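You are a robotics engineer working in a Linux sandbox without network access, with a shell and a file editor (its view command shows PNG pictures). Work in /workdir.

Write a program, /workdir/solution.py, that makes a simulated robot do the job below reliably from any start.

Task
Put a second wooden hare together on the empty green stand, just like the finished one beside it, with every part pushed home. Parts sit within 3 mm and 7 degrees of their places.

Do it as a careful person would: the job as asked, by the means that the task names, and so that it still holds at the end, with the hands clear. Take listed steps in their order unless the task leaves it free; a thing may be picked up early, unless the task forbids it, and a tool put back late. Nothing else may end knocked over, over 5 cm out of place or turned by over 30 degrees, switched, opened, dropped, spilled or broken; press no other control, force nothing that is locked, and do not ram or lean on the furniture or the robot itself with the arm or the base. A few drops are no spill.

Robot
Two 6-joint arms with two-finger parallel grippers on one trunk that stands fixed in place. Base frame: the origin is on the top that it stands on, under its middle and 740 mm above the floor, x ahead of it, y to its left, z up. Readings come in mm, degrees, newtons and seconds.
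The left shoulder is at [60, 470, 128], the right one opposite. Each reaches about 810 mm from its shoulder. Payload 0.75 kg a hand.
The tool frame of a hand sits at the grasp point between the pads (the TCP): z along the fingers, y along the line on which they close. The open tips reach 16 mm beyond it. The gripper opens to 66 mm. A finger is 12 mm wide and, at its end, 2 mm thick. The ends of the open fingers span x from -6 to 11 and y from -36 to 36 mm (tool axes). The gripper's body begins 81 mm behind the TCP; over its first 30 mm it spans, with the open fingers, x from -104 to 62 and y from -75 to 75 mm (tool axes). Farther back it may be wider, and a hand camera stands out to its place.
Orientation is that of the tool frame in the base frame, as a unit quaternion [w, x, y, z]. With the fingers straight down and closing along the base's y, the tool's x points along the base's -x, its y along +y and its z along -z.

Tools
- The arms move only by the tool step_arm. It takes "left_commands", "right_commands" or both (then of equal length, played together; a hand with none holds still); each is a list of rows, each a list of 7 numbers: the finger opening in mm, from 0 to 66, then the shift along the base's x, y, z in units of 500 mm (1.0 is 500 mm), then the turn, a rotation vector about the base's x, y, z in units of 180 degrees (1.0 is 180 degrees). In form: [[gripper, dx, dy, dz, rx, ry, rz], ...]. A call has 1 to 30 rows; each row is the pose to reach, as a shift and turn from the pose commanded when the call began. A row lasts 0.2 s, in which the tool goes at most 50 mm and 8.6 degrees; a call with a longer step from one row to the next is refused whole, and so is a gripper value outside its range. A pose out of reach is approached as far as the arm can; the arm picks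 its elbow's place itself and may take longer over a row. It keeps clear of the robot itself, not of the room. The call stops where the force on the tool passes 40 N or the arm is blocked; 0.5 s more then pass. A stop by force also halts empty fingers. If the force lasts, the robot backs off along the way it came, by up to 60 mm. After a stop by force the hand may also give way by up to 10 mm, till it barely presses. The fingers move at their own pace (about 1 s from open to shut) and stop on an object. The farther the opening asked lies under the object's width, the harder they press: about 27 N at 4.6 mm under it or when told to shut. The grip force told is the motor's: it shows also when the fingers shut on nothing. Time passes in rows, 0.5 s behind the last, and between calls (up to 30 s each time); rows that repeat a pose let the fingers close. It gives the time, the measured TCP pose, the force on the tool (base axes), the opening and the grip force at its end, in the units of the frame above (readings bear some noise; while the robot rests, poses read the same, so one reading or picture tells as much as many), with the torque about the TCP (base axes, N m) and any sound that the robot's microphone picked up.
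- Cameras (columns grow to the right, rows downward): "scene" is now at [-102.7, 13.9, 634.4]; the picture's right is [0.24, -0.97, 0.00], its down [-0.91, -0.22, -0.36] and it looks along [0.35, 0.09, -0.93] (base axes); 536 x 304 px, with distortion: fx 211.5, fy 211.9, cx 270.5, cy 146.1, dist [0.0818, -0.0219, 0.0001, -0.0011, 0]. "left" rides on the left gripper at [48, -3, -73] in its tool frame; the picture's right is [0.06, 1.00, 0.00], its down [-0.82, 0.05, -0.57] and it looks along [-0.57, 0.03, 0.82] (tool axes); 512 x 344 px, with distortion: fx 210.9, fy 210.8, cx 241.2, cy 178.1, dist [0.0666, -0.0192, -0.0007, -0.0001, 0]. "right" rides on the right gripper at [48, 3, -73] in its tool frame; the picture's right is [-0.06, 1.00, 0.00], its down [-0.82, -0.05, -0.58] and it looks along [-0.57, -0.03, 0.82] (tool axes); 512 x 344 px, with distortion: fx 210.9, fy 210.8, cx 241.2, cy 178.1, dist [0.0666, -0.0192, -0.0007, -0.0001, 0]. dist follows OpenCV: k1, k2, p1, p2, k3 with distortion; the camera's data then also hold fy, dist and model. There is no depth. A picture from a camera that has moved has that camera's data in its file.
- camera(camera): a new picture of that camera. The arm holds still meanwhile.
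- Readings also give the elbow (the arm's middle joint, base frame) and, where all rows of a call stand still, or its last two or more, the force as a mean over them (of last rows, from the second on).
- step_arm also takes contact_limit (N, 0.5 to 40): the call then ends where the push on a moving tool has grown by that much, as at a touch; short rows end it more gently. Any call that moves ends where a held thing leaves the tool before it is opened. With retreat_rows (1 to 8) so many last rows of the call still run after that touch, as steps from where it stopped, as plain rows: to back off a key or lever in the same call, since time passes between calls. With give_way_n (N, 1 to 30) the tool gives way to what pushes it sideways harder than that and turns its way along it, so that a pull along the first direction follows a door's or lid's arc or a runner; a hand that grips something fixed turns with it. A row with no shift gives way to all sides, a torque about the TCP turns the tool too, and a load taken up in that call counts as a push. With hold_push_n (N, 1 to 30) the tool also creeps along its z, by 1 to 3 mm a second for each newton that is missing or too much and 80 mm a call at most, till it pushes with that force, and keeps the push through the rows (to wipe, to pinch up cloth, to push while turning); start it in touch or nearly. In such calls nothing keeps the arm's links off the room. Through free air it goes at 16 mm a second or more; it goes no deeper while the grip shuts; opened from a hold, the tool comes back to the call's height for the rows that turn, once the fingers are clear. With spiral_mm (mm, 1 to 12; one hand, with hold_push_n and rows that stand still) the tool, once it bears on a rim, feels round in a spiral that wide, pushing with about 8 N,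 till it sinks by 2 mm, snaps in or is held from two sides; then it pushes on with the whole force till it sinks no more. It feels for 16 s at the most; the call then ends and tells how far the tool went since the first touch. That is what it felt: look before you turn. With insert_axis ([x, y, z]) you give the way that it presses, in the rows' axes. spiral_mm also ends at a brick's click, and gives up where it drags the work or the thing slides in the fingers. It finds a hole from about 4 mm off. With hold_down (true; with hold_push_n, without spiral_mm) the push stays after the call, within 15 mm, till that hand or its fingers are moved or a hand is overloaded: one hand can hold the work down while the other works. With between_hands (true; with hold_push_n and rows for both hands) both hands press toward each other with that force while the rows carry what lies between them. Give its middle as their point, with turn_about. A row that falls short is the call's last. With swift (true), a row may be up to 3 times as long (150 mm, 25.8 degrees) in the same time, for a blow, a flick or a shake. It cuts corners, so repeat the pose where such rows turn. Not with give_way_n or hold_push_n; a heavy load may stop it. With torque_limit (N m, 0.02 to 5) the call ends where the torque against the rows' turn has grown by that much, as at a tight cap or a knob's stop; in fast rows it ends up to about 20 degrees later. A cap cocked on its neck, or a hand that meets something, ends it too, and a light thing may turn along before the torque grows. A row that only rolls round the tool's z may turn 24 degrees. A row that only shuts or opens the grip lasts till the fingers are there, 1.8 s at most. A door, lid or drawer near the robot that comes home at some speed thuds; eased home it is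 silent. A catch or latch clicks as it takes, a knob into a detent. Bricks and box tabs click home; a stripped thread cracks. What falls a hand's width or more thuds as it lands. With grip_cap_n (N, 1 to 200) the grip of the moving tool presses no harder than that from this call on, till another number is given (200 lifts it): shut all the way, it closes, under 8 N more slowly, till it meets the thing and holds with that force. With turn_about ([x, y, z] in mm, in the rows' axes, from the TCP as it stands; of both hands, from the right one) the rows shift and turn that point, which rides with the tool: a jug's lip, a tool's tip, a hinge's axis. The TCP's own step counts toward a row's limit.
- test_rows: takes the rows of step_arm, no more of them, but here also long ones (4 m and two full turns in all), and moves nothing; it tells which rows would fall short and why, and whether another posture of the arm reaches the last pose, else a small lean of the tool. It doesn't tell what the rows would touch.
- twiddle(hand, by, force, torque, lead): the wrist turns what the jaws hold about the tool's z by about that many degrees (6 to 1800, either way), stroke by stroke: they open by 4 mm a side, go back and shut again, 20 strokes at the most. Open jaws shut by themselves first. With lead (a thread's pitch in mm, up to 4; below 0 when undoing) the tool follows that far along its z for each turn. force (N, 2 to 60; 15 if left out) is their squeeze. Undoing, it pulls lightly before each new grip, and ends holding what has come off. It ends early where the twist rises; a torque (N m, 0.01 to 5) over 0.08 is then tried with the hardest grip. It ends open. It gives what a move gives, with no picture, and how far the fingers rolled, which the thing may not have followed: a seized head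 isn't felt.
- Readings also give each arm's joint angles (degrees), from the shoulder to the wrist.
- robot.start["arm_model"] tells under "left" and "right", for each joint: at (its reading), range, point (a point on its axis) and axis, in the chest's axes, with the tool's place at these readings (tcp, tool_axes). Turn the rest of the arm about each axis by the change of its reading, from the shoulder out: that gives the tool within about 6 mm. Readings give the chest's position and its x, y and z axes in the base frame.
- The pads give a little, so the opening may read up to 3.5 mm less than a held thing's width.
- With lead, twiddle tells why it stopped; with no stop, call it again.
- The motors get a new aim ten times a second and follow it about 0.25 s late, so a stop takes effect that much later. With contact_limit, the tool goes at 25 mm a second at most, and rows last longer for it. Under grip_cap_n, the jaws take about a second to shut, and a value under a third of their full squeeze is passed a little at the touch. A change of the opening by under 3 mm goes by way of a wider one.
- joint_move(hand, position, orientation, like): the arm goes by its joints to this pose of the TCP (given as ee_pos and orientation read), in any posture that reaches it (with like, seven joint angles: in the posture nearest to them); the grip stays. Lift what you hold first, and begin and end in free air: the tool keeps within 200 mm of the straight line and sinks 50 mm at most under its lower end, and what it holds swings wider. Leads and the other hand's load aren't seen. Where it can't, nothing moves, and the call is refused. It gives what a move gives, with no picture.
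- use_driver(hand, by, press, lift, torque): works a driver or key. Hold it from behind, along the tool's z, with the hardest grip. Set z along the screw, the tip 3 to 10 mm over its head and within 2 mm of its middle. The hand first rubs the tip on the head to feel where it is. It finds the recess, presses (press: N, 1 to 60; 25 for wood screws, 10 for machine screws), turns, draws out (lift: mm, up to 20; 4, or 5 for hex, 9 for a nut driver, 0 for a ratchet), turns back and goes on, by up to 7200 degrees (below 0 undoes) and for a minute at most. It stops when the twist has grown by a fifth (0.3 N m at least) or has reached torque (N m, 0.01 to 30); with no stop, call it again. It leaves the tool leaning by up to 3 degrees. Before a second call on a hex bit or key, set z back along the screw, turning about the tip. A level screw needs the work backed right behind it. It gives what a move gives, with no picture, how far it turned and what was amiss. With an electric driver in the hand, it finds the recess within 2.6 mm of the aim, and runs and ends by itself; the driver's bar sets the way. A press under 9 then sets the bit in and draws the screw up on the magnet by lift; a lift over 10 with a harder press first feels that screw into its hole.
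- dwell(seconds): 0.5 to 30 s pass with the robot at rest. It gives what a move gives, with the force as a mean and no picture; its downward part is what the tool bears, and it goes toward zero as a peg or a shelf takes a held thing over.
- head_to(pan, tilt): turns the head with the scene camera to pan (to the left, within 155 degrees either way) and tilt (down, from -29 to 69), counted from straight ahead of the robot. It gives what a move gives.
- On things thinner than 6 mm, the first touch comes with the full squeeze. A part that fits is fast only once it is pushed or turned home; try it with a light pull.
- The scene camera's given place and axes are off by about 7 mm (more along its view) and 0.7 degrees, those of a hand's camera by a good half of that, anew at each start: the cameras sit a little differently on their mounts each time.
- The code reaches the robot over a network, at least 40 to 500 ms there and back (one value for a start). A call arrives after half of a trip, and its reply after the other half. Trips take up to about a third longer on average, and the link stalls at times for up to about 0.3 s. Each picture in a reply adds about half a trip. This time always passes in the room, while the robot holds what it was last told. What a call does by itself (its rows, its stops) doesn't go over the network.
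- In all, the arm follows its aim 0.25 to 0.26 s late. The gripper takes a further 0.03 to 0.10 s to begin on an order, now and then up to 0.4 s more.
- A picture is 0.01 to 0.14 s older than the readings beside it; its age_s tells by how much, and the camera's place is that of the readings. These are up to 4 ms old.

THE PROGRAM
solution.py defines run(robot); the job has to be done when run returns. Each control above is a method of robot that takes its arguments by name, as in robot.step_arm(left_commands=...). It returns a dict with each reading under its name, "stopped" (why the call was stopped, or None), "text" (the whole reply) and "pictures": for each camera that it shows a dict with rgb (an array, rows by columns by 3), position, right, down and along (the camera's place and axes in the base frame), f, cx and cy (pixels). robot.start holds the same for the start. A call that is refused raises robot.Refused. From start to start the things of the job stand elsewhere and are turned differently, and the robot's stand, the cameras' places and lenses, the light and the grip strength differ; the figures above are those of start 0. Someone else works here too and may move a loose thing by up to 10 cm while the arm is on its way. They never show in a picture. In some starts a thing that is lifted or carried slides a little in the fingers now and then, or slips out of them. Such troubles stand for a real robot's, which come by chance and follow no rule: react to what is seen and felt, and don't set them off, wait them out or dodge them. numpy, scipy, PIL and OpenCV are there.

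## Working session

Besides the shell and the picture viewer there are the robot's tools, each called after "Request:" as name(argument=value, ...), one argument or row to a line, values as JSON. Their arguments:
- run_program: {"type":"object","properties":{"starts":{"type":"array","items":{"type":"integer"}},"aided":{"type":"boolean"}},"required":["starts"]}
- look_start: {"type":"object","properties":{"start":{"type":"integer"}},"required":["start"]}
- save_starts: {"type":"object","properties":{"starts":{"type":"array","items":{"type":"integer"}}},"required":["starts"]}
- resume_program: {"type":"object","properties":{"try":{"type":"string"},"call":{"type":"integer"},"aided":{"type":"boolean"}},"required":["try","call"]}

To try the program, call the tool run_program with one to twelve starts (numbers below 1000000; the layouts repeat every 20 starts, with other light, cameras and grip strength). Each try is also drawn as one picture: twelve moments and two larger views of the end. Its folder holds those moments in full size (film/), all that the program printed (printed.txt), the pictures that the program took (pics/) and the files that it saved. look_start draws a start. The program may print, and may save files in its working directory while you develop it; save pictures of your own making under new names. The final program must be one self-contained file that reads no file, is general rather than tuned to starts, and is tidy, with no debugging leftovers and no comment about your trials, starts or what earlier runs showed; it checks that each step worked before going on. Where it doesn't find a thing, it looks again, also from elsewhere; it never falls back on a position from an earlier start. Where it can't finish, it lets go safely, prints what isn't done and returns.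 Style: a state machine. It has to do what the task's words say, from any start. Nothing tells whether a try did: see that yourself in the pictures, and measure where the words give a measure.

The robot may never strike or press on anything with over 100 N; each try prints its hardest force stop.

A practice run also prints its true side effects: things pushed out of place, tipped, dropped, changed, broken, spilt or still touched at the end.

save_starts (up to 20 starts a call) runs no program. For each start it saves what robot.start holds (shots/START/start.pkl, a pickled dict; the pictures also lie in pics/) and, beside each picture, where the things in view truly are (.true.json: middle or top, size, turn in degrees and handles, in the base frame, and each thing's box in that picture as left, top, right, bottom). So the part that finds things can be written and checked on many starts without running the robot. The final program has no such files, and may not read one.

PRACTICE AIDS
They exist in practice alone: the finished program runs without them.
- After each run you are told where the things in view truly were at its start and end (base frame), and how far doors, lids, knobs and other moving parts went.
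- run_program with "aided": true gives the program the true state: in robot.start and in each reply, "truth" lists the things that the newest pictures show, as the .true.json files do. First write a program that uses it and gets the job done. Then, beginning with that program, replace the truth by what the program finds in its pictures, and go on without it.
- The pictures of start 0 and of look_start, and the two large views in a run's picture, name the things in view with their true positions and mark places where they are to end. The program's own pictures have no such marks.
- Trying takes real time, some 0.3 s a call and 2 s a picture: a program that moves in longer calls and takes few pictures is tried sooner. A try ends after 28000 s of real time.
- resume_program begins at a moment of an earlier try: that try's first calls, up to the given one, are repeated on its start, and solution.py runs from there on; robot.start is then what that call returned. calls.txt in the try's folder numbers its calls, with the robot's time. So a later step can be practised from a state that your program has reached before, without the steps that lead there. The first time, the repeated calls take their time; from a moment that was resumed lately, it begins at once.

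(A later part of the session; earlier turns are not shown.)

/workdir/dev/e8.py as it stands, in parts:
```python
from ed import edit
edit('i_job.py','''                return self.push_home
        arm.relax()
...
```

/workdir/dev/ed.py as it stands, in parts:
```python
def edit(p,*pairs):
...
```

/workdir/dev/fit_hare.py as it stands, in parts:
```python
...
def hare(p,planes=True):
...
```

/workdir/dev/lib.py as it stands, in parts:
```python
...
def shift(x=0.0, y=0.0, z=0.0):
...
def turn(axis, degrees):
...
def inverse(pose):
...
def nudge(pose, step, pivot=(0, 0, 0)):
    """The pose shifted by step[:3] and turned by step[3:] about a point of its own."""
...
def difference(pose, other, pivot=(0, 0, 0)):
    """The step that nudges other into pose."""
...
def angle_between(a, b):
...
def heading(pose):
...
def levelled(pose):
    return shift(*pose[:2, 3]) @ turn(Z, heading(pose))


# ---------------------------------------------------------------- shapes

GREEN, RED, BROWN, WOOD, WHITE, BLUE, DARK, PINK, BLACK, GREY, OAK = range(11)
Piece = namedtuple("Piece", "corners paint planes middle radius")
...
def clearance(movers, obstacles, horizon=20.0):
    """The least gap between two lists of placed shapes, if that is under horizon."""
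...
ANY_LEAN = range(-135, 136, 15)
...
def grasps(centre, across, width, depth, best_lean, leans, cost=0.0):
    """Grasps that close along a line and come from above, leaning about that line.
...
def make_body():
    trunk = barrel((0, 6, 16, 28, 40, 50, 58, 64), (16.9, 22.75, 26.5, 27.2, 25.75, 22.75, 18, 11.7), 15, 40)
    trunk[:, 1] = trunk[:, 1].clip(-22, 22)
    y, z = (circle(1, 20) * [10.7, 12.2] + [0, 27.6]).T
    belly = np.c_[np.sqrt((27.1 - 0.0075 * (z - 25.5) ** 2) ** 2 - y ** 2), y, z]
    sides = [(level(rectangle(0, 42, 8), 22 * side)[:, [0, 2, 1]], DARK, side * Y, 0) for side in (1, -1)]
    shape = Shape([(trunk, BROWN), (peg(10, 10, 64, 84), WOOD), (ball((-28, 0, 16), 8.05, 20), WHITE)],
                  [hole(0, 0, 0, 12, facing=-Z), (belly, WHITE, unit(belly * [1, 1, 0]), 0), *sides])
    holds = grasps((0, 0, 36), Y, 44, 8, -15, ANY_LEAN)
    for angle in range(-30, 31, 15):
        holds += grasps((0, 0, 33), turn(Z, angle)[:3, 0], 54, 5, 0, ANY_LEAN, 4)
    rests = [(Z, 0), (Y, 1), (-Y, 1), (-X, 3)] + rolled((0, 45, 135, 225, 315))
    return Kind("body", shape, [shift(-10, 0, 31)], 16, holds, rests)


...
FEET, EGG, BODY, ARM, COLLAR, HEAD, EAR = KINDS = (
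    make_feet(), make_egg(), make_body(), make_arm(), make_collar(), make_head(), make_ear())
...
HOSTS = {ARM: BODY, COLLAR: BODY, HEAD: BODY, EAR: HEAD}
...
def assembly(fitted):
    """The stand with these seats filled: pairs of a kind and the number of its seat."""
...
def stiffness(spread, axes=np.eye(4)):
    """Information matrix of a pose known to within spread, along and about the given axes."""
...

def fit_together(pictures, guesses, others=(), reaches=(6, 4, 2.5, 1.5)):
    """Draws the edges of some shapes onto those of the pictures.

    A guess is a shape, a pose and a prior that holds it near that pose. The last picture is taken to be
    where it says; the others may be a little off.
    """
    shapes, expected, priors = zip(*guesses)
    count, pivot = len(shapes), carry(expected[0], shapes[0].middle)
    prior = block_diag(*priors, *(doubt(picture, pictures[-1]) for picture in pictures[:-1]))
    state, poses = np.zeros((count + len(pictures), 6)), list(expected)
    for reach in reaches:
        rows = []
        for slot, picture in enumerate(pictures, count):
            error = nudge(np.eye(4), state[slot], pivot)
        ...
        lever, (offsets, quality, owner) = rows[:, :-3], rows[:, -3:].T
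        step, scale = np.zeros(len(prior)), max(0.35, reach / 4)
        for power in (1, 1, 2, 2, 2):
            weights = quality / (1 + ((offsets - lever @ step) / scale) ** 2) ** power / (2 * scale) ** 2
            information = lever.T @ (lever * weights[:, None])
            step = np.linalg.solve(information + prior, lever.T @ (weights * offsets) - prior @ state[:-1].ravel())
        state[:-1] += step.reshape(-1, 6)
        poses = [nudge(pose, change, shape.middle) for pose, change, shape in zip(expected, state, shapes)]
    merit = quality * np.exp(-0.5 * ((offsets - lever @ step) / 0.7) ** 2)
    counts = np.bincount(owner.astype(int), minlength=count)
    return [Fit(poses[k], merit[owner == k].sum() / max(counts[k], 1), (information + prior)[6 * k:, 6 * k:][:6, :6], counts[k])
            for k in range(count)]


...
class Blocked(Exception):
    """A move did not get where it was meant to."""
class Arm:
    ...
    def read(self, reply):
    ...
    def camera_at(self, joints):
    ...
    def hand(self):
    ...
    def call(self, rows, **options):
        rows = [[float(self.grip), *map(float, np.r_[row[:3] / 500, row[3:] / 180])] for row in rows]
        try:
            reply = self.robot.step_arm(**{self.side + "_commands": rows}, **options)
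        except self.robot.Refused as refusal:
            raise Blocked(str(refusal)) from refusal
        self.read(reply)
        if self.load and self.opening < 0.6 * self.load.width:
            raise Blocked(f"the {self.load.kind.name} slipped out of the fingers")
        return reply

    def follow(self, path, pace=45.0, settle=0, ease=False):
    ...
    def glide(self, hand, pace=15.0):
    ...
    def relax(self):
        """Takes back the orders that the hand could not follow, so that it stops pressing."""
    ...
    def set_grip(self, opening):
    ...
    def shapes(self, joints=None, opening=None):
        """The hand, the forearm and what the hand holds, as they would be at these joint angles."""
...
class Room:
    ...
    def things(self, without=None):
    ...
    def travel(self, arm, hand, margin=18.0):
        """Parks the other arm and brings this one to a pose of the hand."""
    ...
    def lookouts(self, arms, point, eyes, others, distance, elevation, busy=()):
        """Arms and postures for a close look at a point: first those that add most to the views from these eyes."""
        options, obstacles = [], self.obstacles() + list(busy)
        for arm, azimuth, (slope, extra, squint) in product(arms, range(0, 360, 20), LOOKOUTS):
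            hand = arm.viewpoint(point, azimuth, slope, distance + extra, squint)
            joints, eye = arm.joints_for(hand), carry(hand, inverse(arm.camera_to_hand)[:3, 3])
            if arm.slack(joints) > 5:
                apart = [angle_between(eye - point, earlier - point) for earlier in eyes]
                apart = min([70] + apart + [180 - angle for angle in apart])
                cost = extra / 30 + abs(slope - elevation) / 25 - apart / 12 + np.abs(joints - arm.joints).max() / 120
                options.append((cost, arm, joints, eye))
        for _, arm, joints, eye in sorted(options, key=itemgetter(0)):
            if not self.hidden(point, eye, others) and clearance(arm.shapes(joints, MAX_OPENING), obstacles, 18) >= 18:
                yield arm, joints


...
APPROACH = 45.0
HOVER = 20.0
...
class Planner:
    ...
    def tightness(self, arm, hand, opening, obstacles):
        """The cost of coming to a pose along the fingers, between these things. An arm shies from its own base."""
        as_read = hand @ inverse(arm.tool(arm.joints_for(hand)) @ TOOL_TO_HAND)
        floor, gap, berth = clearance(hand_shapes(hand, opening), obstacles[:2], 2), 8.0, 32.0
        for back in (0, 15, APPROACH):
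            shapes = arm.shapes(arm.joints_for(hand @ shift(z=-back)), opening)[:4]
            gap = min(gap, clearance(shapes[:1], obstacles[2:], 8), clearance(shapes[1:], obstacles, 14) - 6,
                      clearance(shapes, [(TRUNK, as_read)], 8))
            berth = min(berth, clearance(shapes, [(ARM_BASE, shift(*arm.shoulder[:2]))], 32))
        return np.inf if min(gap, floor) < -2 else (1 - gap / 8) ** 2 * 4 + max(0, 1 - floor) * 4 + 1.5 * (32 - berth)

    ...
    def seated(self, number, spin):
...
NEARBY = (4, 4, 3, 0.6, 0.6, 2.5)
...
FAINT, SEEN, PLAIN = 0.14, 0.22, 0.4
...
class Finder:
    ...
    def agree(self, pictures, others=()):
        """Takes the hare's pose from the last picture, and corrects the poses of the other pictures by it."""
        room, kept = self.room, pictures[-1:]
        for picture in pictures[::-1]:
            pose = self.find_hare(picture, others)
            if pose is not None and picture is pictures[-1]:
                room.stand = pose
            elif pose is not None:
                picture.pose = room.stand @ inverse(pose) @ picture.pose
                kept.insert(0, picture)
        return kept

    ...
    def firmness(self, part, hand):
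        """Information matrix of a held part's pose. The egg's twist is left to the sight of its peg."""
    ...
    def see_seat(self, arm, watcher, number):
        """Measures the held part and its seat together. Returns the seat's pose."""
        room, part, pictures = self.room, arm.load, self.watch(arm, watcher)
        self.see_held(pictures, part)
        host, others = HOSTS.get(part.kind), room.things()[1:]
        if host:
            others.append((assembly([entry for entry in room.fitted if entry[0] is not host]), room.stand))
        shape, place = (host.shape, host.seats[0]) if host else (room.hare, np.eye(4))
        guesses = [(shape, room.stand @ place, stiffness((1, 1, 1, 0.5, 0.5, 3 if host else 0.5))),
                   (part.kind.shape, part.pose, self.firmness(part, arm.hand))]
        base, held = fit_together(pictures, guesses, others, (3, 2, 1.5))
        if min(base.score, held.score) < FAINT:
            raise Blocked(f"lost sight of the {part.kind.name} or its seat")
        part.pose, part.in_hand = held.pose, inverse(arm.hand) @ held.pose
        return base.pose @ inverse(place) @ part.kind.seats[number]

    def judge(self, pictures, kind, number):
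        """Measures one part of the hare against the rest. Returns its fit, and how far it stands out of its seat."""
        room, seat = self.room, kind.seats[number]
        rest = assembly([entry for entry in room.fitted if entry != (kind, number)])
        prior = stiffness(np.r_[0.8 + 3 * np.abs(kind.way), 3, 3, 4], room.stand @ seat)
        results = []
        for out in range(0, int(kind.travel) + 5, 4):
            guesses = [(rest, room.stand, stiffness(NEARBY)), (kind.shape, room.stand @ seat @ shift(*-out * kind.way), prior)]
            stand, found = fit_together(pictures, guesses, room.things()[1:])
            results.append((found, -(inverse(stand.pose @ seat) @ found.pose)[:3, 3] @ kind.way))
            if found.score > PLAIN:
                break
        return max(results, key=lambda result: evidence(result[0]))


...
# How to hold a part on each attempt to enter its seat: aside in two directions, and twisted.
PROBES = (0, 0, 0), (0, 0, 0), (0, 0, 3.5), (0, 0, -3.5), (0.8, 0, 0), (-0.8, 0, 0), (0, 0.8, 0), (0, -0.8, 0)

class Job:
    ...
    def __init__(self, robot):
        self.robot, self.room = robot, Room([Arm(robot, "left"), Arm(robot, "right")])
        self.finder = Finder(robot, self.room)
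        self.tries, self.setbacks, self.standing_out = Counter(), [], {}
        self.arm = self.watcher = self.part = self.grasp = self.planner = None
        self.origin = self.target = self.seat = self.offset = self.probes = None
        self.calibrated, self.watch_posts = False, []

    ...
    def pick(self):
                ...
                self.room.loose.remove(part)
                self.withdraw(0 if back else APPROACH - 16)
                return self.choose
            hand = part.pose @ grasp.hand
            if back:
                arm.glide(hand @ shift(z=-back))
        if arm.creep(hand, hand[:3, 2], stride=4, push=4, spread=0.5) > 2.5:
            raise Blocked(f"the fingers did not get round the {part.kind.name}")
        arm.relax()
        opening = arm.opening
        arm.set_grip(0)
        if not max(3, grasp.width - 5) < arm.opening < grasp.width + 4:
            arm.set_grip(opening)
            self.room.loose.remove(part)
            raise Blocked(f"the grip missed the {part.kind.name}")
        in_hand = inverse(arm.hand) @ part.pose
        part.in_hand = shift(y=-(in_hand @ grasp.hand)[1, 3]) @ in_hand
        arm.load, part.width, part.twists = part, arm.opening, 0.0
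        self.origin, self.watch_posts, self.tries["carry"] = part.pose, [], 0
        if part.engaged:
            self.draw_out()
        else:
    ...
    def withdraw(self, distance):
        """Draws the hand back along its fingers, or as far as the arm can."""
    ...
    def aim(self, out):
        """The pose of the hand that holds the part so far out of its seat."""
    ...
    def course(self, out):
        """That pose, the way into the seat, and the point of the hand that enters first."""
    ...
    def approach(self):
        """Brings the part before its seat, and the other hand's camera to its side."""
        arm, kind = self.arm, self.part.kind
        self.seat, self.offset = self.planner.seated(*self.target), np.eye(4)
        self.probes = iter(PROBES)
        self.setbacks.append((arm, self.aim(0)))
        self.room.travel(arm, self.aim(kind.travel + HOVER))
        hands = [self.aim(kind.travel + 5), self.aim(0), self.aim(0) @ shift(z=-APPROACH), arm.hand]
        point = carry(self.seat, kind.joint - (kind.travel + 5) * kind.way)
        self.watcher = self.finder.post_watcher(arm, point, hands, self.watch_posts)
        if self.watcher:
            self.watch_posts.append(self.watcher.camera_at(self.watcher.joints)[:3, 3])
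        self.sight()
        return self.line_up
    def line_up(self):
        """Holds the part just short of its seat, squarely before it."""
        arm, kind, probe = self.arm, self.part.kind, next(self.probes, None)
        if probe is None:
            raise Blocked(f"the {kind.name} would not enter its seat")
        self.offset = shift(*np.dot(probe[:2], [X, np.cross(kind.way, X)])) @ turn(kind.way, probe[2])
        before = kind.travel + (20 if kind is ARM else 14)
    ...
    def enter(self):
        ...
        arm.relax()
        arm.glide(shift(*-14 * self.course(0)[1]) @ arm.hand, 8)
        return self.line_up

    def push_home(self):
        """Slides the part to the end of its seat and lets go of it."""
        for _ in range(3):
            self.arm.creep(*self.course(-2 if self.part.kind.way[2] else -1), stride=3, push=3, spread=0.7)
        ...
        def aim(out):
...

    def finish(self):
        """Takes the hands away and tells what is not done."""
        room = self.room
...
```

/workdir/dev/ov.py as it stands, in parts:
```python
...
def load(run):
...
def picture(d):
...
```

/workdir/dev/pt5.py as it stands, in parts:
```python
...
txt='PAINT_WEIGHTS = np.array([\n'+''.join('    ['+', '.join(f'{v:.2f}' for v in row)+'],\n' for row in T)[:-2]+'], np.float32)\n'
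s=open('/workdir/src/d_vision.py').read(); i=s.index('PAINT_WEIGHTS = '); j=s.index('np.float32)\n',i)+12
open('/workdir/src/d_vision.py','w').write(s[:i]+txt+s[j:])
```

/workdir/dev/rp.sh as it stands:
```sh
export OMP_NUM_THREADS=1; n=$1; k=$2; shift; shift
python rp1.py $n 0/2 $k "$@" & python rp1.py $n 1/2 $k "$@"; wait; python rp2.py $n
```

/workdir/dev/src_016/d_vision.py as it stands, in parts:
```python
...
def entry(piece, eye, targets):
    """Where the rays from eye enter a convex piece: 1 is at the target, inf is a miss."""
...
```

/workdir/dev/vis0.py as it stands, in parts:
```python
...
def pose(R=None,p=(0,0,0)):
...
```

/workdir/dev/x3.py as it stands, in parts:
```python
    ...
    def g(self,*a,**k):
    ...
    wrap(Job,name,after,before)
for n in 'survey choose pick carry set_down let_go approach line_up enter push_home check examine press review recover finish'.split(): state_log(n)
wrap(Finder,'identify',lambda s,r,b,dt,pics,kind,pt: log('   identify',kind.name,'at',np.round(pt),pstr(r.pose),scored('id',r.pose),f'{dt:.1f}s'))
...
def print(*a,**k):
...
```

```bash
cd /workdir/dev; export OMP_NUM_THREADS=1; python - <<'EOF'
from ed import edit
edit('a_geometry.py','''    return shift(*pose[:2, 3]) @ turn(Z, heading(pose))''','''    return shift(*pose[:2, 3]) @ turn(Z, heading(pose))


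def upright(pose, pivot):
    """The pose without its tilt, which is taken out about a point of its own."""
    return nudge(pose, difference(levelled(pose), pose) * [0, 0, 0, 1, 1, 1], pivot)''')
edit('d_vision.py','''def fit_together(pictures, guesses, others=(), reaches=(6, 4, 2.5, 1.5)):''','''def fit_together(pictures, guesses, others=(), reaches=(6, 4, 2.5, 1.5), adjust=False):''',
'''    where it says; the others may be a little off.
''','''    where it says; the others may be a little off, and with adjust their poses are corrected.
''','''    merit = quality * np.exp(-0.5 * ((offsets - lever @ step) / 0.7) ** 2)
''','''    for picture, error in zip(pictures, state[count:]) if adjust else ():
        picture.pose = inverse(nudge(np.eye(4), error, pivot)) @ picture.pose
    merit = quality * np.exp(-0.5 * ((offsets - lever @ step) / 0.7) ** 2)
''')
s=open('../src/h_finder.py').read()
a=s.index("        host, others = HOSTS.get(part.kind), room.things()[1:]"); b=s.index("    def judge(")
s=s[:a]+'''        host, seat, others = HOSTS.get(part.kind), part.kind.seats[number], room.things()[1:]
        in_fingers = part.kind.shape, part.pose, self.firmness(part, arm.hand)
        whole = room.hare, upright(room.stand, room.hare.middle), stiffness(NEARBY)
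        base, held = fit_together(pictures, [whole, in_fingers], others, adjust=True)
        room.stand = base.pose
        if host:
            others.append((assembly([entry for entry in room.fitted if entry[0] is not host]), room.stand))
            alone = host.shape, room.stand @ host.seats[0], stiffness((1, 1, 1, 0.5, 0.5, 3))
            base, held = fit_together(pictures, [alone, (part.kind.shape, held.pose, in_fingers[2])], others, (3, 2, 1.5))
            seat = inverse(host.seats[0]) @ seat
        if min(base.score, held.score) < FAINT:
            raise Blocked(f"lost sight of the {part.kind.name} or its seat")
        part.pose, part.in_hand = held.pose, inverse(arm.hand) @ held.pose
        return base.pose @ seat

'''+s[b:]
open('../src/h_finder.py','w').write(s)
edit('h_finder.py','''        room, kept = self.room, pictures[-1:]
''','''        room, kept = self.room, pictures[-1:]
        room.stand = upright(room.stand, room.hare.middle)
''')
edit('f_room.py','''                apart = [angle_between(eye - point, earlier - point) for earlier in eyes]
''','''                apart = [angle_between((eye - point) * [1, 1, 0.4], (earlier - point) * [1, 1, 0.4]) for earlier in eyes]
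''')
edit('g_planner.py','1.5 * (32 - berth)','3 * (32 - berth)')
edit('c_parts.py','''    for angle in range(-30, 31, 15):
        holds += grasps((0, 0, 33), turn(Z, angle)[:3, 0], 54, 5, 0, ANY_LEAN, 4)
''','''    for angle, (depth, cost) in product(range(-30, 31, 15), ((11, 4), (6, 8))):
        holds += grasps((0, 0, 33), turn(Z, angle)[:3, 0], 54, depth, 0, ANY_LEAN, cost)
''')
edit('i_job.py','''        self.seat, self.offset = self.planner.seated(*self.target), np.eye(4)
        self.probes = iter(PROBES)
        self.setbacks.append((arm, self.aim(0)))
        self.room.travel(arm, self.aim(kind.travel + HOVER))
        hands =''','''        self.seat, self.offset, self.attempts = self.planner.seated(*self.target), np.eye(4), 0
        self.setbacks.append((arm, self.aim(0)))
        self.room.travel(arm, self.aim(kind.travel + HOVER))
        return self.post_watcher

    def post_watcher(self):
        """Brings the other hand's camera to a new side of the seat."""
        arm, kind = self.arm, self.part.kind
        hands =''','''        """Brings the part before its seat, and the other hand's camera to its side."""''','''        """Brings the part before its seat."""''',
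'''        self.watcher = self.finder.post_watcher(arm, point, hands, self.watch_posts)
        if self.watcher:
            self.watch_posts.append(self.watcher.camera_at(self.watcher.joints)[:3, 3])
''','''        watcher = self.finder.post_watcher(arm, point, hands, self.watch_posts[-1:])
        if watcher:
            self.watch_posts.append(watcher.camera_at(watcher.joints)[:3, 3])
        self.watcher = watcher or (self.watcher if self.attempts else None)
''','''        arm, kind, probe = self.arm, self.part.kind, next(self.probes, None)
        if probe is None:
            raise Blocked(f"the {kind.name} would not enter its seat")
''','''        arm, kind, probe = self.arm, self.part.kind, PROBES[self.attempts]
''','''        arm.glide(shift(*-14 * self.course(0)[1]) @ arm.hand, 8)
        return self.line_up
''','''        arm.glide(shift(*-14 * self.course(0)[1]) @ arm.hand, 8)
        self.attempts += 1
        if self.attempts == len(PROBES):
            raise Blocked(f"the {kind.name} would not enter its seat")
        return self.post_watcher if self.attempts % 3 == 2 else self.line_up
''','''PROBES = (0, 0, 0), (0, 0, 0), (0, 0, 3.5),''','''PROBES = (0, 0, 0), (0, 0, 0), (0, 0, 0), (0, 0, 3.5),''',
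'''        self.origin = self.target = self.seat = self.offset = self.probes = None
        self.calibrated, self.watch_posts = False, []''','''        self.origin = self.target = self.seat = self.offset = None
        self.calibrated, self.watch_posts, self.attempts = False, [], 0''',
'''        arm.relax()
        if arm.load and arm.opening < 0.6 * arm.load.width:
            room.loose.remove(arm.load)
            arm.load = None
        if arm.load is None:
            self.withdraw(APPROACH if arm.hand[2, 3] < 200 else 0)
            return self.choose
''','''        if arm.has_lost_hold():
            return self.save_slip
        arm.relax()
        if arm.load is None:
            self.withdraw(APPROACH if arm.hand[2, 3] < 200 else 0)
            return self.choose
''','''    def finish(self):
''','''    def save_slip(self):
        """Deals with a part that has slipped. If the fingers still pinch something, they do not drag it off."""
        room, arm, part = self.room, self.arm, self.part
        part.width = 0.0
        arm.set_grip(0)
        if arm.opening < 2.5:
            room.loose.remove(part)
            arm.load = None
            return self.recover
        part.width = arm.opening
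        if part.engaged or arm.hand[2, 3] < 60 or clearance(arm.shapes()[:1], [(room.hare, room.stand)]) < 15:
            return self.let_go
        self.tries["carry"] = max(self.tries["carry"], 3)
        return self.carry

    def finish(self):
''')
edit('e_arm.py','''        if self.load and self.opening < 0.6 * self.load.width:
            raise Blocked(f"the {self.load.kind.name} slipped out of the fingers")
        return reply
''','''        if self.has_lost_hold():
            raise Blocked(f"the {self.load.kind.name} slipped in the fingers")
        return reply

    def has_lost_hold(self):
        return self.load is not None and self.opening < 0.6 * self.load.width
''')
EOF
sed -i 's/approach line_up enter/approach post_watcher save_slip line_up enter/' x3.py
python build.py; python - <<'EOF'
from lib import *
print([(k.name,len(k.grasps)) for k in KINDS]); from collections import Counter
print(Counter((g.width,round(g.cost,1)) for g in BODY.grasps if g.width==54))
EOF
time bash rp.sh B2 all; python rp2.py base
```

```text
[('feet', 168), ('egg', 312), ('body', 288), ('arm', 98), ('collar', 110), ('head', 380), ('ear', 140)]
Counter({(54, 12): 54, (54, 16): 40, (54, 10.2): 36, (54, 8.0): 24, (54, 14.2): 20, (54, 9.0): 20, (54, 8.2): 20, (54, 6.2): 12, (54, 5.0): 12, (54, 4.2): 8, (54, 4.0): 4})
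## B2
arm     186 med [ 0.3  -0.04 -0.02] rms [0.57 0.46 0.44] tilt 0.44 inside 0.59 t 0.7
body    95 med [-0.64  0.28  0.78] rms [1.16 0.57 0.5 ] tilt 0.31 inside 0.54 t 0.7 ('35_112', [2.4, 0.7, -0.0])
collar  102 med [ 1.49 -0.01  0.05] rms [0.5  0.64 0.94] tilt 0.40 inside 0.56 t 0.9 ('35_105', [-0.1, -0.2, 1.4]) ('35_107', [-0.6, 0.4, 1.2])
ear     180 med [-1.21 -0.05 -0.01] rms [0.48 0.57 0.41] tilt 0.37 inside 0.84 t 0.9 ('35_108', [-0.4, -1.2, 0.1])
egg     101 med [0.1  0.2  0.71] rms [0.58 0.5  0.45] tilt 0.27 inside 0.68 t 0.6
feet    95 med [0.18 0.02 0.53] rms [0.41 0.41 0.56] tilt 0.30 inside 0.38 t 0.3
head    90 med [1.53 0.11 0.03] rms [0.56 0.51 0.57] tilt 0.33 inside 0.56 t 0.9 ('35_28', [0.2, 0.1, 1.2])
## base
arm     186 med [ 0.29 -0.08  0.01] rms [0.55 0.48 0.47] tilt 0.51 inside 0.55 t 0.4
body    95 med [-0.65  0.31  0.83] rms [1.17 0.57 0.51] tilt 0.45 inside 0.56 t 0.6 ('26_7', [-1.2, -0.4, -0.2]) ('35_112', [2.4, 0.8, -0.1])
collar  102 med [ 1.54  0.03 -0.01] rms [0.57 0.76 1.31] tilt 0.74 inside 0.75 t 0.5 ('35_105', [-0.2, -0.2, 1.4]) ('35_107', [-0.7, 0.4, 1.2]) ('35_116', [0.8, 1.4, -1.1]) ('35_28', [0.3, -0.8, -3.5])
ear     180 med [-1.21 -0.09 -0.04] rms [0.48 0.53 0.42] tilt 0.40 inside 0.68 t 0.5
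egg     101 med [0.1  0.2  0.72] rms [0.58 0.47 0.52] tilt 0.30 inside 0.68 t 0.5
feet    95 med [ 0.15 -0.01  0.55] rms [0.4  0.4  0.56] tilt 0.39 inside 0.40 t 0.3
head    90 med [1.54 0.09 0.01] rms [0.56 0.51 0.53] tilt 0.33 inside 0.59 t 0.6 ('35_28', [0.2, 0.1, 1.2])
real	5m58.212s
user	10m19.256s
sys	0m3.446s
```

```bash
cd /workdir/dev; export OMP_NUM_THREADS=1; python - <<'EOF'
import pickle,glob,numpy as np
np.set_printoptions(suppress=True,linewidth=200,precision=1)
def L(n):
    R={}
    for f in glob.glob(f'/tmp/rp_{n}_[0-9].pkl'): R.update(pickle.load(open(f,'rb')))
    return R
A,B=L('base'),L('B2')
for k in sorted(B):
    a,b=A[k],B[k]
    if len(a)==len(b) and k[0]!='collar' and np.abs(a[:,:3]-b[:,:3]).max()>0.8: print(k,'\n  base',a[:,1],a[:,5],'\n  new ',b[:,1],b[:,5],b[:,4])
print(B['body','035_start112',[k[2] for k in B if k[:2]==('body','035_start112')][0]])
EOF
awk -F'[][]' '($2>=256 && $2<=320) ' ../runs/035_start112/log.txt | grep -E "==|held|sight|grip|loose|\->" | cut -c1-200 | head -40
```

```text
('arm', '035_start112', 3) 
  base [ 0.4 -0.2 -0.4  0.1  1.3] [2.1 1.6 1.5 0.4 1.3] 
  new  [ 0.8 -0.2 -0.4  0.1  0.3] [2.5 1.4 1.6 0.3 0.3] [ 22.1  20.5   5.4  -3.1 -11.7]
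('ear', '026_start27', 7) 
  base [-0.5  0.1 -0.   0.6  0.5] [4.3 0.7 1.3 0.5 0.3] 
  new  [-0.4  0.1 -0.   0.6  0.5] [4.1 0.7 1.3 0.5 0.3] [ 21.    9.    5.1  -5.6 -10.4]
('egg', '026_start38', 1) 
  base [-0.1  0.2 -0.2 -0.   0.3] [3.8 3.1 1.5 0.9 0.9] 
  new  [-0.1  0.2 -0.2 -0.  -1.5] [3.8 3.1 1.5 0.9 0.6] [16.  18.9 15.2  6.  -1.5]
[[ 8.9  2.1  0.8  0.2 17.4  2.4  0.6]
 [ 0.4  0.8  0.1  0.4 19.6  3.3  0.5]
 [ 0.4  0.6  0.9  0.2 23.4  0.8  0.5]
 [-0.5  0.5  0.7  0.2 14.1  1.6  0.6]
 [-0.2  0.7  1.2  0.4  4.6  0.7  0.6]]
[256]   -> body [ 319.3 -107.1   27.1] h-77.1 t91.3 left w 44 open 62 cost 2.2 1.2 z [-0.42 -0.77 -0.48]
[256] == pick t=670 cpu=355 body
[259]    loose True [ 3.25  4.33 -0.18 -0.25  0.12  0.09] 0.26/238 pic[81]
[261]    loose True [-0.14 -0.12 -0.27 -0.01 -0.05  0.25] 0.22/292 pic[82]
[267]    grip 0.0 -> 44.8
[269]    held [-2.03  0.63  0.6  -0.58 -4.6  -0.61] 0.33/326 0.35/327 0.32/318 0.31/298 0.37/303 pic[83] w44.8 0.9s
[269] == carry t=692 cpu=358 body
[269]   -> (0, 0) False
[269] == approach t=692 cpu=358 body
[274]    held [  7.29  -0.65   4.78 -97.54   2.95 141.99] 0.46/557 0.53/502 pic[85, 84] w44.8 0.3s
[274]    joint base 0.56/797 [-0.12  0.2   0.06 -0.05 -0.29 -0.14] held 0.52/501 1.0s
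[274]   sight out 33.37 aside [-2.24 -0.97  0.  ] turn [  -1.3    -0.12 -170.98]
[274] == line_up t=707 cpu=362 body
[274] == carry t=707 cpu=362 body
[274]   -> (0, 0) False
[274] == approach t=707 cpu=362 body
[282]    held [  -7.48    1.21   -5.09  101.42   -3.67 -147.51] 0.59/443 0.61/478 pic[87, 86] w44.8 0.6s
[282]    joint base 0.51/515 [-0.2   0.48  0.73 -0.24 -0.1  -0.15] held 0.60/479 1.4s
[282]   sight out 35.59 aside [1.34 2.66 0.  ] turn [ -0.85  -1.37 178.82]
[282] == line_up t=759 cpu=400 body
[282] == carry t=759 cpu=400 body
[282]   -> (0, 0) False
[282] == approach t=759 cpu=400 body
[290]    held [-0.16 -0.06 -0.01  0.13 -0.04 -0.03] 0.55/551 0.54/498 pic[89, 88] w44.8 0.3s
[290]    joint base 0.58/737 [-0.32  0.12  0.17  0.26 -0.76 -0.18] held 0.54/549 1.0s
[290]   sight out 39.15 aside [-0.71 -0.72  0.  ] turn [ 0.12 -0.03  0.49]
[290] == line_up t=786 cpu=406 body
[293]    held [-0.17 -0.04 -0.25 -0.12 -0.37  0.22] 0.54/546 0.51/491 pic[91, 90] w44.8 0.3s
[293]    joint base 0.58/768 [-0.19 -0.36 -0.04  0.45 -0.39  0.02] held 0.50/543 0.9s
[293]   sight out 30.02 aside [-0.37 -1.03  0.  ] turn [ 0.39 -0.33  0.12]
[293] == enter t=788 cpu=407 body
[299]    held [ 0.19  0.14 -0.38 -0.47  0.16  0.08] 0.54/538 0.51/479 pic[93, 92] w44.5 0.4s
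[299]    joint base 0.58/778 [-0.26 -0.34  0.12  0.43 -0.37  0.03] held 0.51/537 1.3s
[299]   sight out 20.45 aside [-0.84  0.52  0.  ] turn [ 1.28 -0.35  0.32]
[314]    held [ 0.06  0.07 -0.19 -0.35  0.1   0.2 ] 0.54/532 0.53/464 pic[95, 94] w44.5 0.5s
[314]    joint base 0.59/788 [-0.2  -0.29  0.14  0.38 -0.24  0.08] held 0.49/527 1.5s
[314]   sight out 8.73 aside [0.03 0.85 0.  ] turn [ 2.63 -0.93  0.16]
[314] == push_home t=804 cpu=410 bodygrep: warning: stray \ before -
```

```bash
cd /workdir; ls; wc -l src/*; ls dev
```

```text
dev
pics
runs
shots
solution.py
src
start0
v
    90 src/a_geometry.py
   139 src/b_shapes.py
   225 src/c_parts.py
   352 src/d_vision.py
   331 src/e_arm.py
   169 src/f_room.py
   159 src/g_planner.py
   402 src/h_finder.py
   395 src/i_job.py
  2262 total
a.log
an10.py
an11.py
an3.pkl
an3.py
an3b.py
an4.py
an5.py
an6.pkl
an6.py
an7.py
an8.py
an9.py
ba1.pkl
ba1.py
ba2.py
base.py
bias.py
bl1.py
bl2.py
bl3.py
bl4.py
build.py
col1.py
det1.py
e1.py
e2.py
e3.py
e4.py
e5.py
e6.py
e7.py
e8.py
ed.py
eg1.py
eg2.py
eg3.pkl
eg3.py
eg4.py
fake.py
fit_finger.py
fit_hare.py
fit_parts.py
fit_stand.py
fs1.py
fs2.py
fz.py
hooks.py
hz1.pkl
hz1.py
hz2.py
hz3.py
hz4.py
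hz5.pkl
hz5.py
hz6.py
hz7.py
hz8.py
hz9.pkl
hz9.py
id1.pkl
id1.py
idp1.py
jm1.py
jm2.py
jm3.py
lag1.py
lag2.py
lag3.py
lag4.py
lag5.pkl
lag5.py
lag6.py
lag7.py
lag8.py
lg.sh
lib.py
mlp.npy
models0.py
mont.py
mv.py
ov.py
pA.py
pB.py
pa.log
pa.npy
paint.npy
par0.pkl
par1.pkl
pb.log
pb.npy
pl1.py
pl2.py
pl2b.py
pl3.py
pl4.py
pl5.py
pl6.py
pl7.py
plot.py
post.py
pt1.py
pt2.py
pt3.py
pt4.py
pt5.py
rp.sh
rp1.py
rp2.py
rr.py
rs.py
sc1.py
se1.py
sf.py
sf_all.py
sf_board.py
sf_body.py
sf_hare.py
show.py
show.sh
show2.py
sim.py
sl1.py
sm.py
sp1.py
src_016
src_019
src_020
src_026
src_035
st1.py
st2.py
st3.py
st4.py
st5.py
st6.py
state.py
t1.py
t2.py
t3.py
t4.py
t5.py
t6.py
trk.py
tw1.py
tw2.py
vis0.py
wall1.py
x1.py
x10.py
x2.py
x3.py
x4.py
x5.py
x6.py
x7.py
x8.py
x9.py
zm.py
```

```bash
cd /workdir; cat dev/build.py; cat dev/hooks.py; cat dev/x3.py
```

```text
import glob,sys
src=''.join(open(f).read().rstrip()+'\n\n\n' for f in sorted(glob.glob('/workdir/src/[a-z]_*.py')))
open('/workdir/dev/lib.py','w').write(src.rstrip()+'\n')
if len(sys.argv)>1:
    extra=''.join(open('/workdir/dev/'+f).read()+'\n\n' for f in sys.argv[1:] if f!='final')
    open('/workdir/solution.py','w').write((src+extra).rstrip()+'\n')
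# ================= dev hooks
import pickle, time, traceback
np.set_printoptions(suppress=True,linewidth=220,precision=2)
LOG=open('log.txt','w'); SAVED=[]; NCALL=[0]; FITS=[]; EXTRA={}; T0=time.process_time()
def log(*a): print(f'[{NCALL[0]}]',*a,file=LOG,flush=True)
def pstr(T): return f'{np.round(T[:3,3],1)} h{heading(T):.1f} t{angle_between(T[:3,2],Z):.1f}'
class Spy:
    def __init__(s,robot): s._r=robot; s.start=robot.start; s.Refused=robot.Refused; s.truth=None; s.camera_name='start'; s.time=0
    def __getattr__(s,name):
        def f(**k):
            if NCALL[0]>CAP[0]: raise SystemError('call cap')
            r=getattr(s._r,name)(**k); NCALL[0]+=1
            if name=='step_arm': MOVES.append((NCALL[0],k,{a:b for a,b in r.items() if a not in('text','pictures','truth')}))
            s.time=r.get('time',s.time)
            if r.get('stopped'): log('   STOPPED',r['stopped'])
            if any(w in r.get('text','') for w in ('sound','click','thud','heard')): log('   SOUND',r['text'][-120:].replace('\n','|'))
            if name=='camera': s.truth=r.get('truth'); s.camera_name=k['camera']
            return r
        return f
_init=Picture.__init__
def init(self,data,*a,**k):
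    _init(self,data,*a,**k); self.index=len(SAVED); self.side=SPY[0].camera_name
    SAVED.append(dict(rgb=cv2.imencode('.png',data['rgb'])[1],focus=self.focus,centre=self.centre,lens=self.lens,joints=None,opening=None,side=self.side,call=NCALL[0],pose=self.pose,truth=SPY[0].truth,hand=None))
Picture.__init__=init
_place=Arm.place
def place(self,p):
    _place(self,p); SAVED[p.index].update(joints=p.joints,opening=p.opening,pose=p.pose,hand=p.pose@self.camera_to_hand); return p
Arm.place=place
SPY=[]; MOVES=[]; CAP=[1300]
NAMES={'hare feet':FEET,'hare body':BODY,'hare arm':ARM,'bow collar':COLLAR,'hare head':HEAD,'hare ear':EAR,'peg egg':EGG}
def dump(room):
    pickle.dump(dict(pics=SAVED,moves=MOVES,start={a:b for a,b in SPY[0].start.items() if a!='pictures'},fits=FITS,cal={a.side:(a.offsets,a.mount,a.camera_to_hand) for a in room.arms},board=room.board,stand=room.stand,model=room.model,**EXTRA),open('dump.pkl','wb'))
    import resource; log('cpu',time.process_time()-T0,'rss',resource.getrusage(0).ru_maxrss//1024)
_overview=Finder.overview
def overview(self,*a,**k):
    p=_overview(self,*a,**k); SAVED[p.index].update(pose=p.pose); return p
Finder.overview=overview
_thread=Arm.thread
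def thread(self,hand,way,point,depth,push):
    f=self.follow; line=[]
    def g(path,*a,**k):
        b=self.joints; f(path,*a,**k); d=difference(self.hand,hand,point); s=d[:3]-(d[:3]@way)*way
        line.append(f"{''.join(str(i+1) for i in range(6) if abs(path[0][i]-b[i])>1e-3)}:{-d[:3]@way:.1f}/{norm(s):.1f}/F{-self.force@way:.0f}")
    self.follow=g
    try: _thread(self,hand,way,point,depth,push)
    finally: del self.follow
    log('   thread',depth,' '.join(line),f'strain {norm(self.strain):.1f}')
Arm.thread=thread
_feed=Arm.feed
def feed(self,hand,way,point,depth,push):
    f=self.call; line=[]
    def g(rows,**k):
        r=f(rows,**k); d=difference(self.hand,hand,point); s=d[:3]-(d[:3]@way)*way
        line.append(f"{-d[:3]@way:.1f}/{s[0]:.1f},{s[2]:.1f}/F{-self.force@way:.0f}"); return r
    self.call=g
    try: _feed(self,hand,way,point,depth,push)
    finally: del self.call
    log('   feed',depth,' '.join(line),f'strain {norm(self.strain):.1f}')
Arm.feed=feed
def note(tag,name,pose,pics,score=0,count=0):
    FITS.append(dict(tag=tag,name=name,pose=pose,score=score,count=count,pics=[p.index for p in pics],call=NCALL[0]))
def shape_name(shape):
    for k in KINDS:
        if shape is k.shape: return k.name
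    if shape is STAND: return 'stand'
    if shape is BOARD: return 'board'
    if shape is FINISHED_HARE: return 'model'
    return getattr(shape,'label',None)
_assembly=assembly
def assembly(fitted):
    s=_assembly(fitted); s.label=tuple((k.name,n) for k,n in fitted); return s
LAST={}; Idx=namedtuple('Idx','index')
_fit_together=fit_together
def fit_together(pictures,guesses,*a,**k):
    R=_fit_together(pictures,guesses,*a,**k)
    for r,g in zip(R,guesses): LAST[id(r.pose)]=(r,g[0],[Idx(p.index) for p in pictures])
    while len(LAST)>200: LAST.pop(next(iter(LAST)))
    return R
def wrap(cls,name,after=None,before=None):
    f=getattr(cls,name)
    def g(self,*a,**k):
        b=before(self,*a,**k) if before else None
        t=time.process_time(); r=f(self,*a,**k)
        if after: after(self,r,b,time.process_time()-t,*a,**k)
        return r
    g.__name__=name; setattr(cls,name,g)
def scored(tag,pose):
    e=LAST.get(id(pose))
    if not e: return '-'
    r,shape,pics=e; note(tag,shape_name(shape),r.pose,pics,r.score,r.count); return f'{r.score:.2f}/{r.count} pic{[p.index for p in pics]}'
_best_fit=best_fit; BEST=[]
def best_fit(*a,**k):
    r=_best_fit(*a,**k); BEST.append(r); del BEST[:-3]; return r
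def state_log(name):
    def before(job,*a,**k):
        log(f'== {name} t={job.room.arms[0].robot.time:.0f} cpu={time.process_time()-T0:.0f}',job.part.kind.name if job.part and name not in('choose','review','finish') else '')
    def after(job,r,b,dt,*a,**k):
        if name=='survey' and job.room.stand is not None: log('  stand',pstr(job.room.stand),'board',pstr(job.room.board),'model',pstr(job.room.model),[a.offsets for a in job.room.arms],'loose',[a.looseness[1:3] for a in job.room.arms])
        if name=='choose' and r==job.pick: log('  ->',job.part.kind.name,pstr(job.part.pose),job.arm.side,'w',job.grasp.width,'open',job.arm.grip,'cost',round(job.grasp.cost,1),round(job.planner.taking(job.arm,job.grasp)[0],1),'z',(job.part.pose@job.grasp.hand)[:3,2])
        if name=='carry': log('  ->',job.target and (job.target[0],round(heading(job.target[1]))),job.seat is not None and pstr(job.seat))
    wrap(Job,name,after,before)
for n in 'survey choose pick carry set_down let_go approach post_watcher save_slip line_up enter push_home check examine press review recover finish'.split(): state_log(n)
wrap(Finder,'identify',lambda s,r,b,dt,pics,kind,pt: log('   identify',kind.name,'at',np.round(pt),pstr(r.pose),scored('id',r.pose),f'{dt:.1f}s'))
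wrap(Finder,'identify_propped',lambda s,r,b,dt,pics,kind,pt: log('   identify propped',kind.name,pstr(r.pose),scored('idp',r.pose),r.score>0,f'{dt:.1f}s'))
wrap(Finder,'inspect',lambda s,r,b,dt,pt,kinds: log('  inspect',r))
wrap(Finder,'take_stock',lambda s,r,b,dt: log('  stock pic',r.index,'lost',[(p.kind.name,np.round(p.middle)) for p in b if p not in s.room.loose],'missing',[k.name for k in s.room.missing()]),lambda s:list(s.room.loose))
wrap(Finder,'see_loose',lambda s,r,b,dt,arm,part: log(f'   loose {r>FAINT}',difference(part.pose,b,part.kind.shape.middle),scored('loose',BEST[-1].pose)),lambda s,arm,part:part.pose)
def held_after(s,r,b,dt,pics,part):
    note('held',part.kind.name,part.pose,pics)
    fs=[e[0] for e in list(LAST.values())[-40:] if e[1] is part.kind.shape and [p.index for p in e[2]]==[p.index for p in pics]]
    log('   held',difference(part.in_hand,b,part.kind.shape.middle),' '.join(f'{f.score:.2f}/{f.count}' for f in fs),f'pic{[p.index for p in pics]} w{pics[-1].opening:.1f} {dt:.1f}s')
wrap(Finder,'see_held',held_after,lambda s,pics,part:part.in_hand)
wrap(Finder,'see_peg',lambda s,r,b,dt,pics,egg,o: log(f'   peg {heading(inverse(b)@egg.pose):.1f} {BEST[-1].score:.2f}/{BEST[-1].count} now {(heading(egg.pose)+45)%90-45:.1f} true',[(t['yaw']+45)%90-45 for t in SPY[0].truth or [] if t['name']=='peg egg']),lambda s,pics,egg,o:egg.pose)
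wrap(Finder,'find_hare',lambda s,r,b,dt,pic,o: log('   hare',*((difference(r,b),scored('hare',r)) if r is not None else (False,pic.index)),f'{dt:.1f}s'),lambda s,pic,o:s.room.stand)
def agree_after(s,r,b,dt,pics,others=()):
    for p in r:
        d=SAVED[p.index]; d.update(pose=p.pose,hand=p.pose@p.arm.camera_to_hand)
        if p.bystanders: d['holder']=(p.bystanders[0][1],s.room.other(p.arm).opening)
        for f in FITS[-8:]:
            if f['tag']=='hare' and f['pics']==[p.index]: f['pose']=s.room.stand
wrap(Finder,'agree',agree_after)
def seat_after(s,r,b,dt,arm,w,n):
    (base,bs,pics),(held,hs,_)=list(LAST.values())[-2:]
    note('base',shape_name(bs),base.pose,pics,base.score,base.count); note('held',shape_name(hs),held.pose,pics,held.score,held.count)
    log(f'   joint base {base.score:.2f}/{base.count}',difference(r,s.room.stand@arm.load.kind.seats[n]),f'held {held.score:.2f}/{held.count} {dt:.1f}s')
wrap(Finder,'see_seat',seat_after)
wrap(Finder,'post_watcher',lambda s,r,b,dt,arm,pt,*a: log('   watcher',r and (np.round(r.camera_at(r.joints)[:3,3]-pt),'own',np.round(arm.camera_at(arm.joints)[:3,3]-pt)),f'{dt:.1f}s'))
wrap(Finder,'judge',lambda s,r,b,dt,pics,kind,n: log('   judge',kind.name,n,f'out {r[1]:.2f}',scored('judge',r[0].pose),f'{dt:.1f}s'))
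wrap(Job,'sight',lambda j,r,b,dt: log(f'  sight out {r[0]:.2f} aside {r[1]} turn {rotation_vector(inverse(j.seat)@j.part.pose)}'))
wrap(Arm,'creep',lambda a,r,b,dt,*x,**k: log(f'   creep left {r:.1f} strain {a.strain} calls {NCALL[0]-b} F {a.force}'),lambda a,*x,**k:NCALL[0])
wrap(Arm,'set_grip',lambda a,r,b,dt,o: log(f'   grip {o:.1f} -> {a.opening:.1f}'))
wrap(Room,'go',lambda s,r,b,dt,arm,goal,*m: EXTRA.setdefault('go',[]).append(difference(arm.hand,arm.hand_at(goal))))
_print=print
def print(*a,**k):
    if k.get('file') is None: log('PRINT',*a)
    _print(*[str(x)[:150] for x in a] if k.get('file') is None else a,**k)
def run(robot):
    spy=Spy(robot); SPY.append(spy); job=Job(spy)
    try: job.run()
    except Exception: log(traceback.format_exc()); print('EXC',traceback.format_exc()[-300:])
    finally:
        for d in SAVED: d['tint']=job.finder.head_tint if d['side']=='scene' else job.room.arms[d['side']=='right'].tint
        dump(job.room)
```

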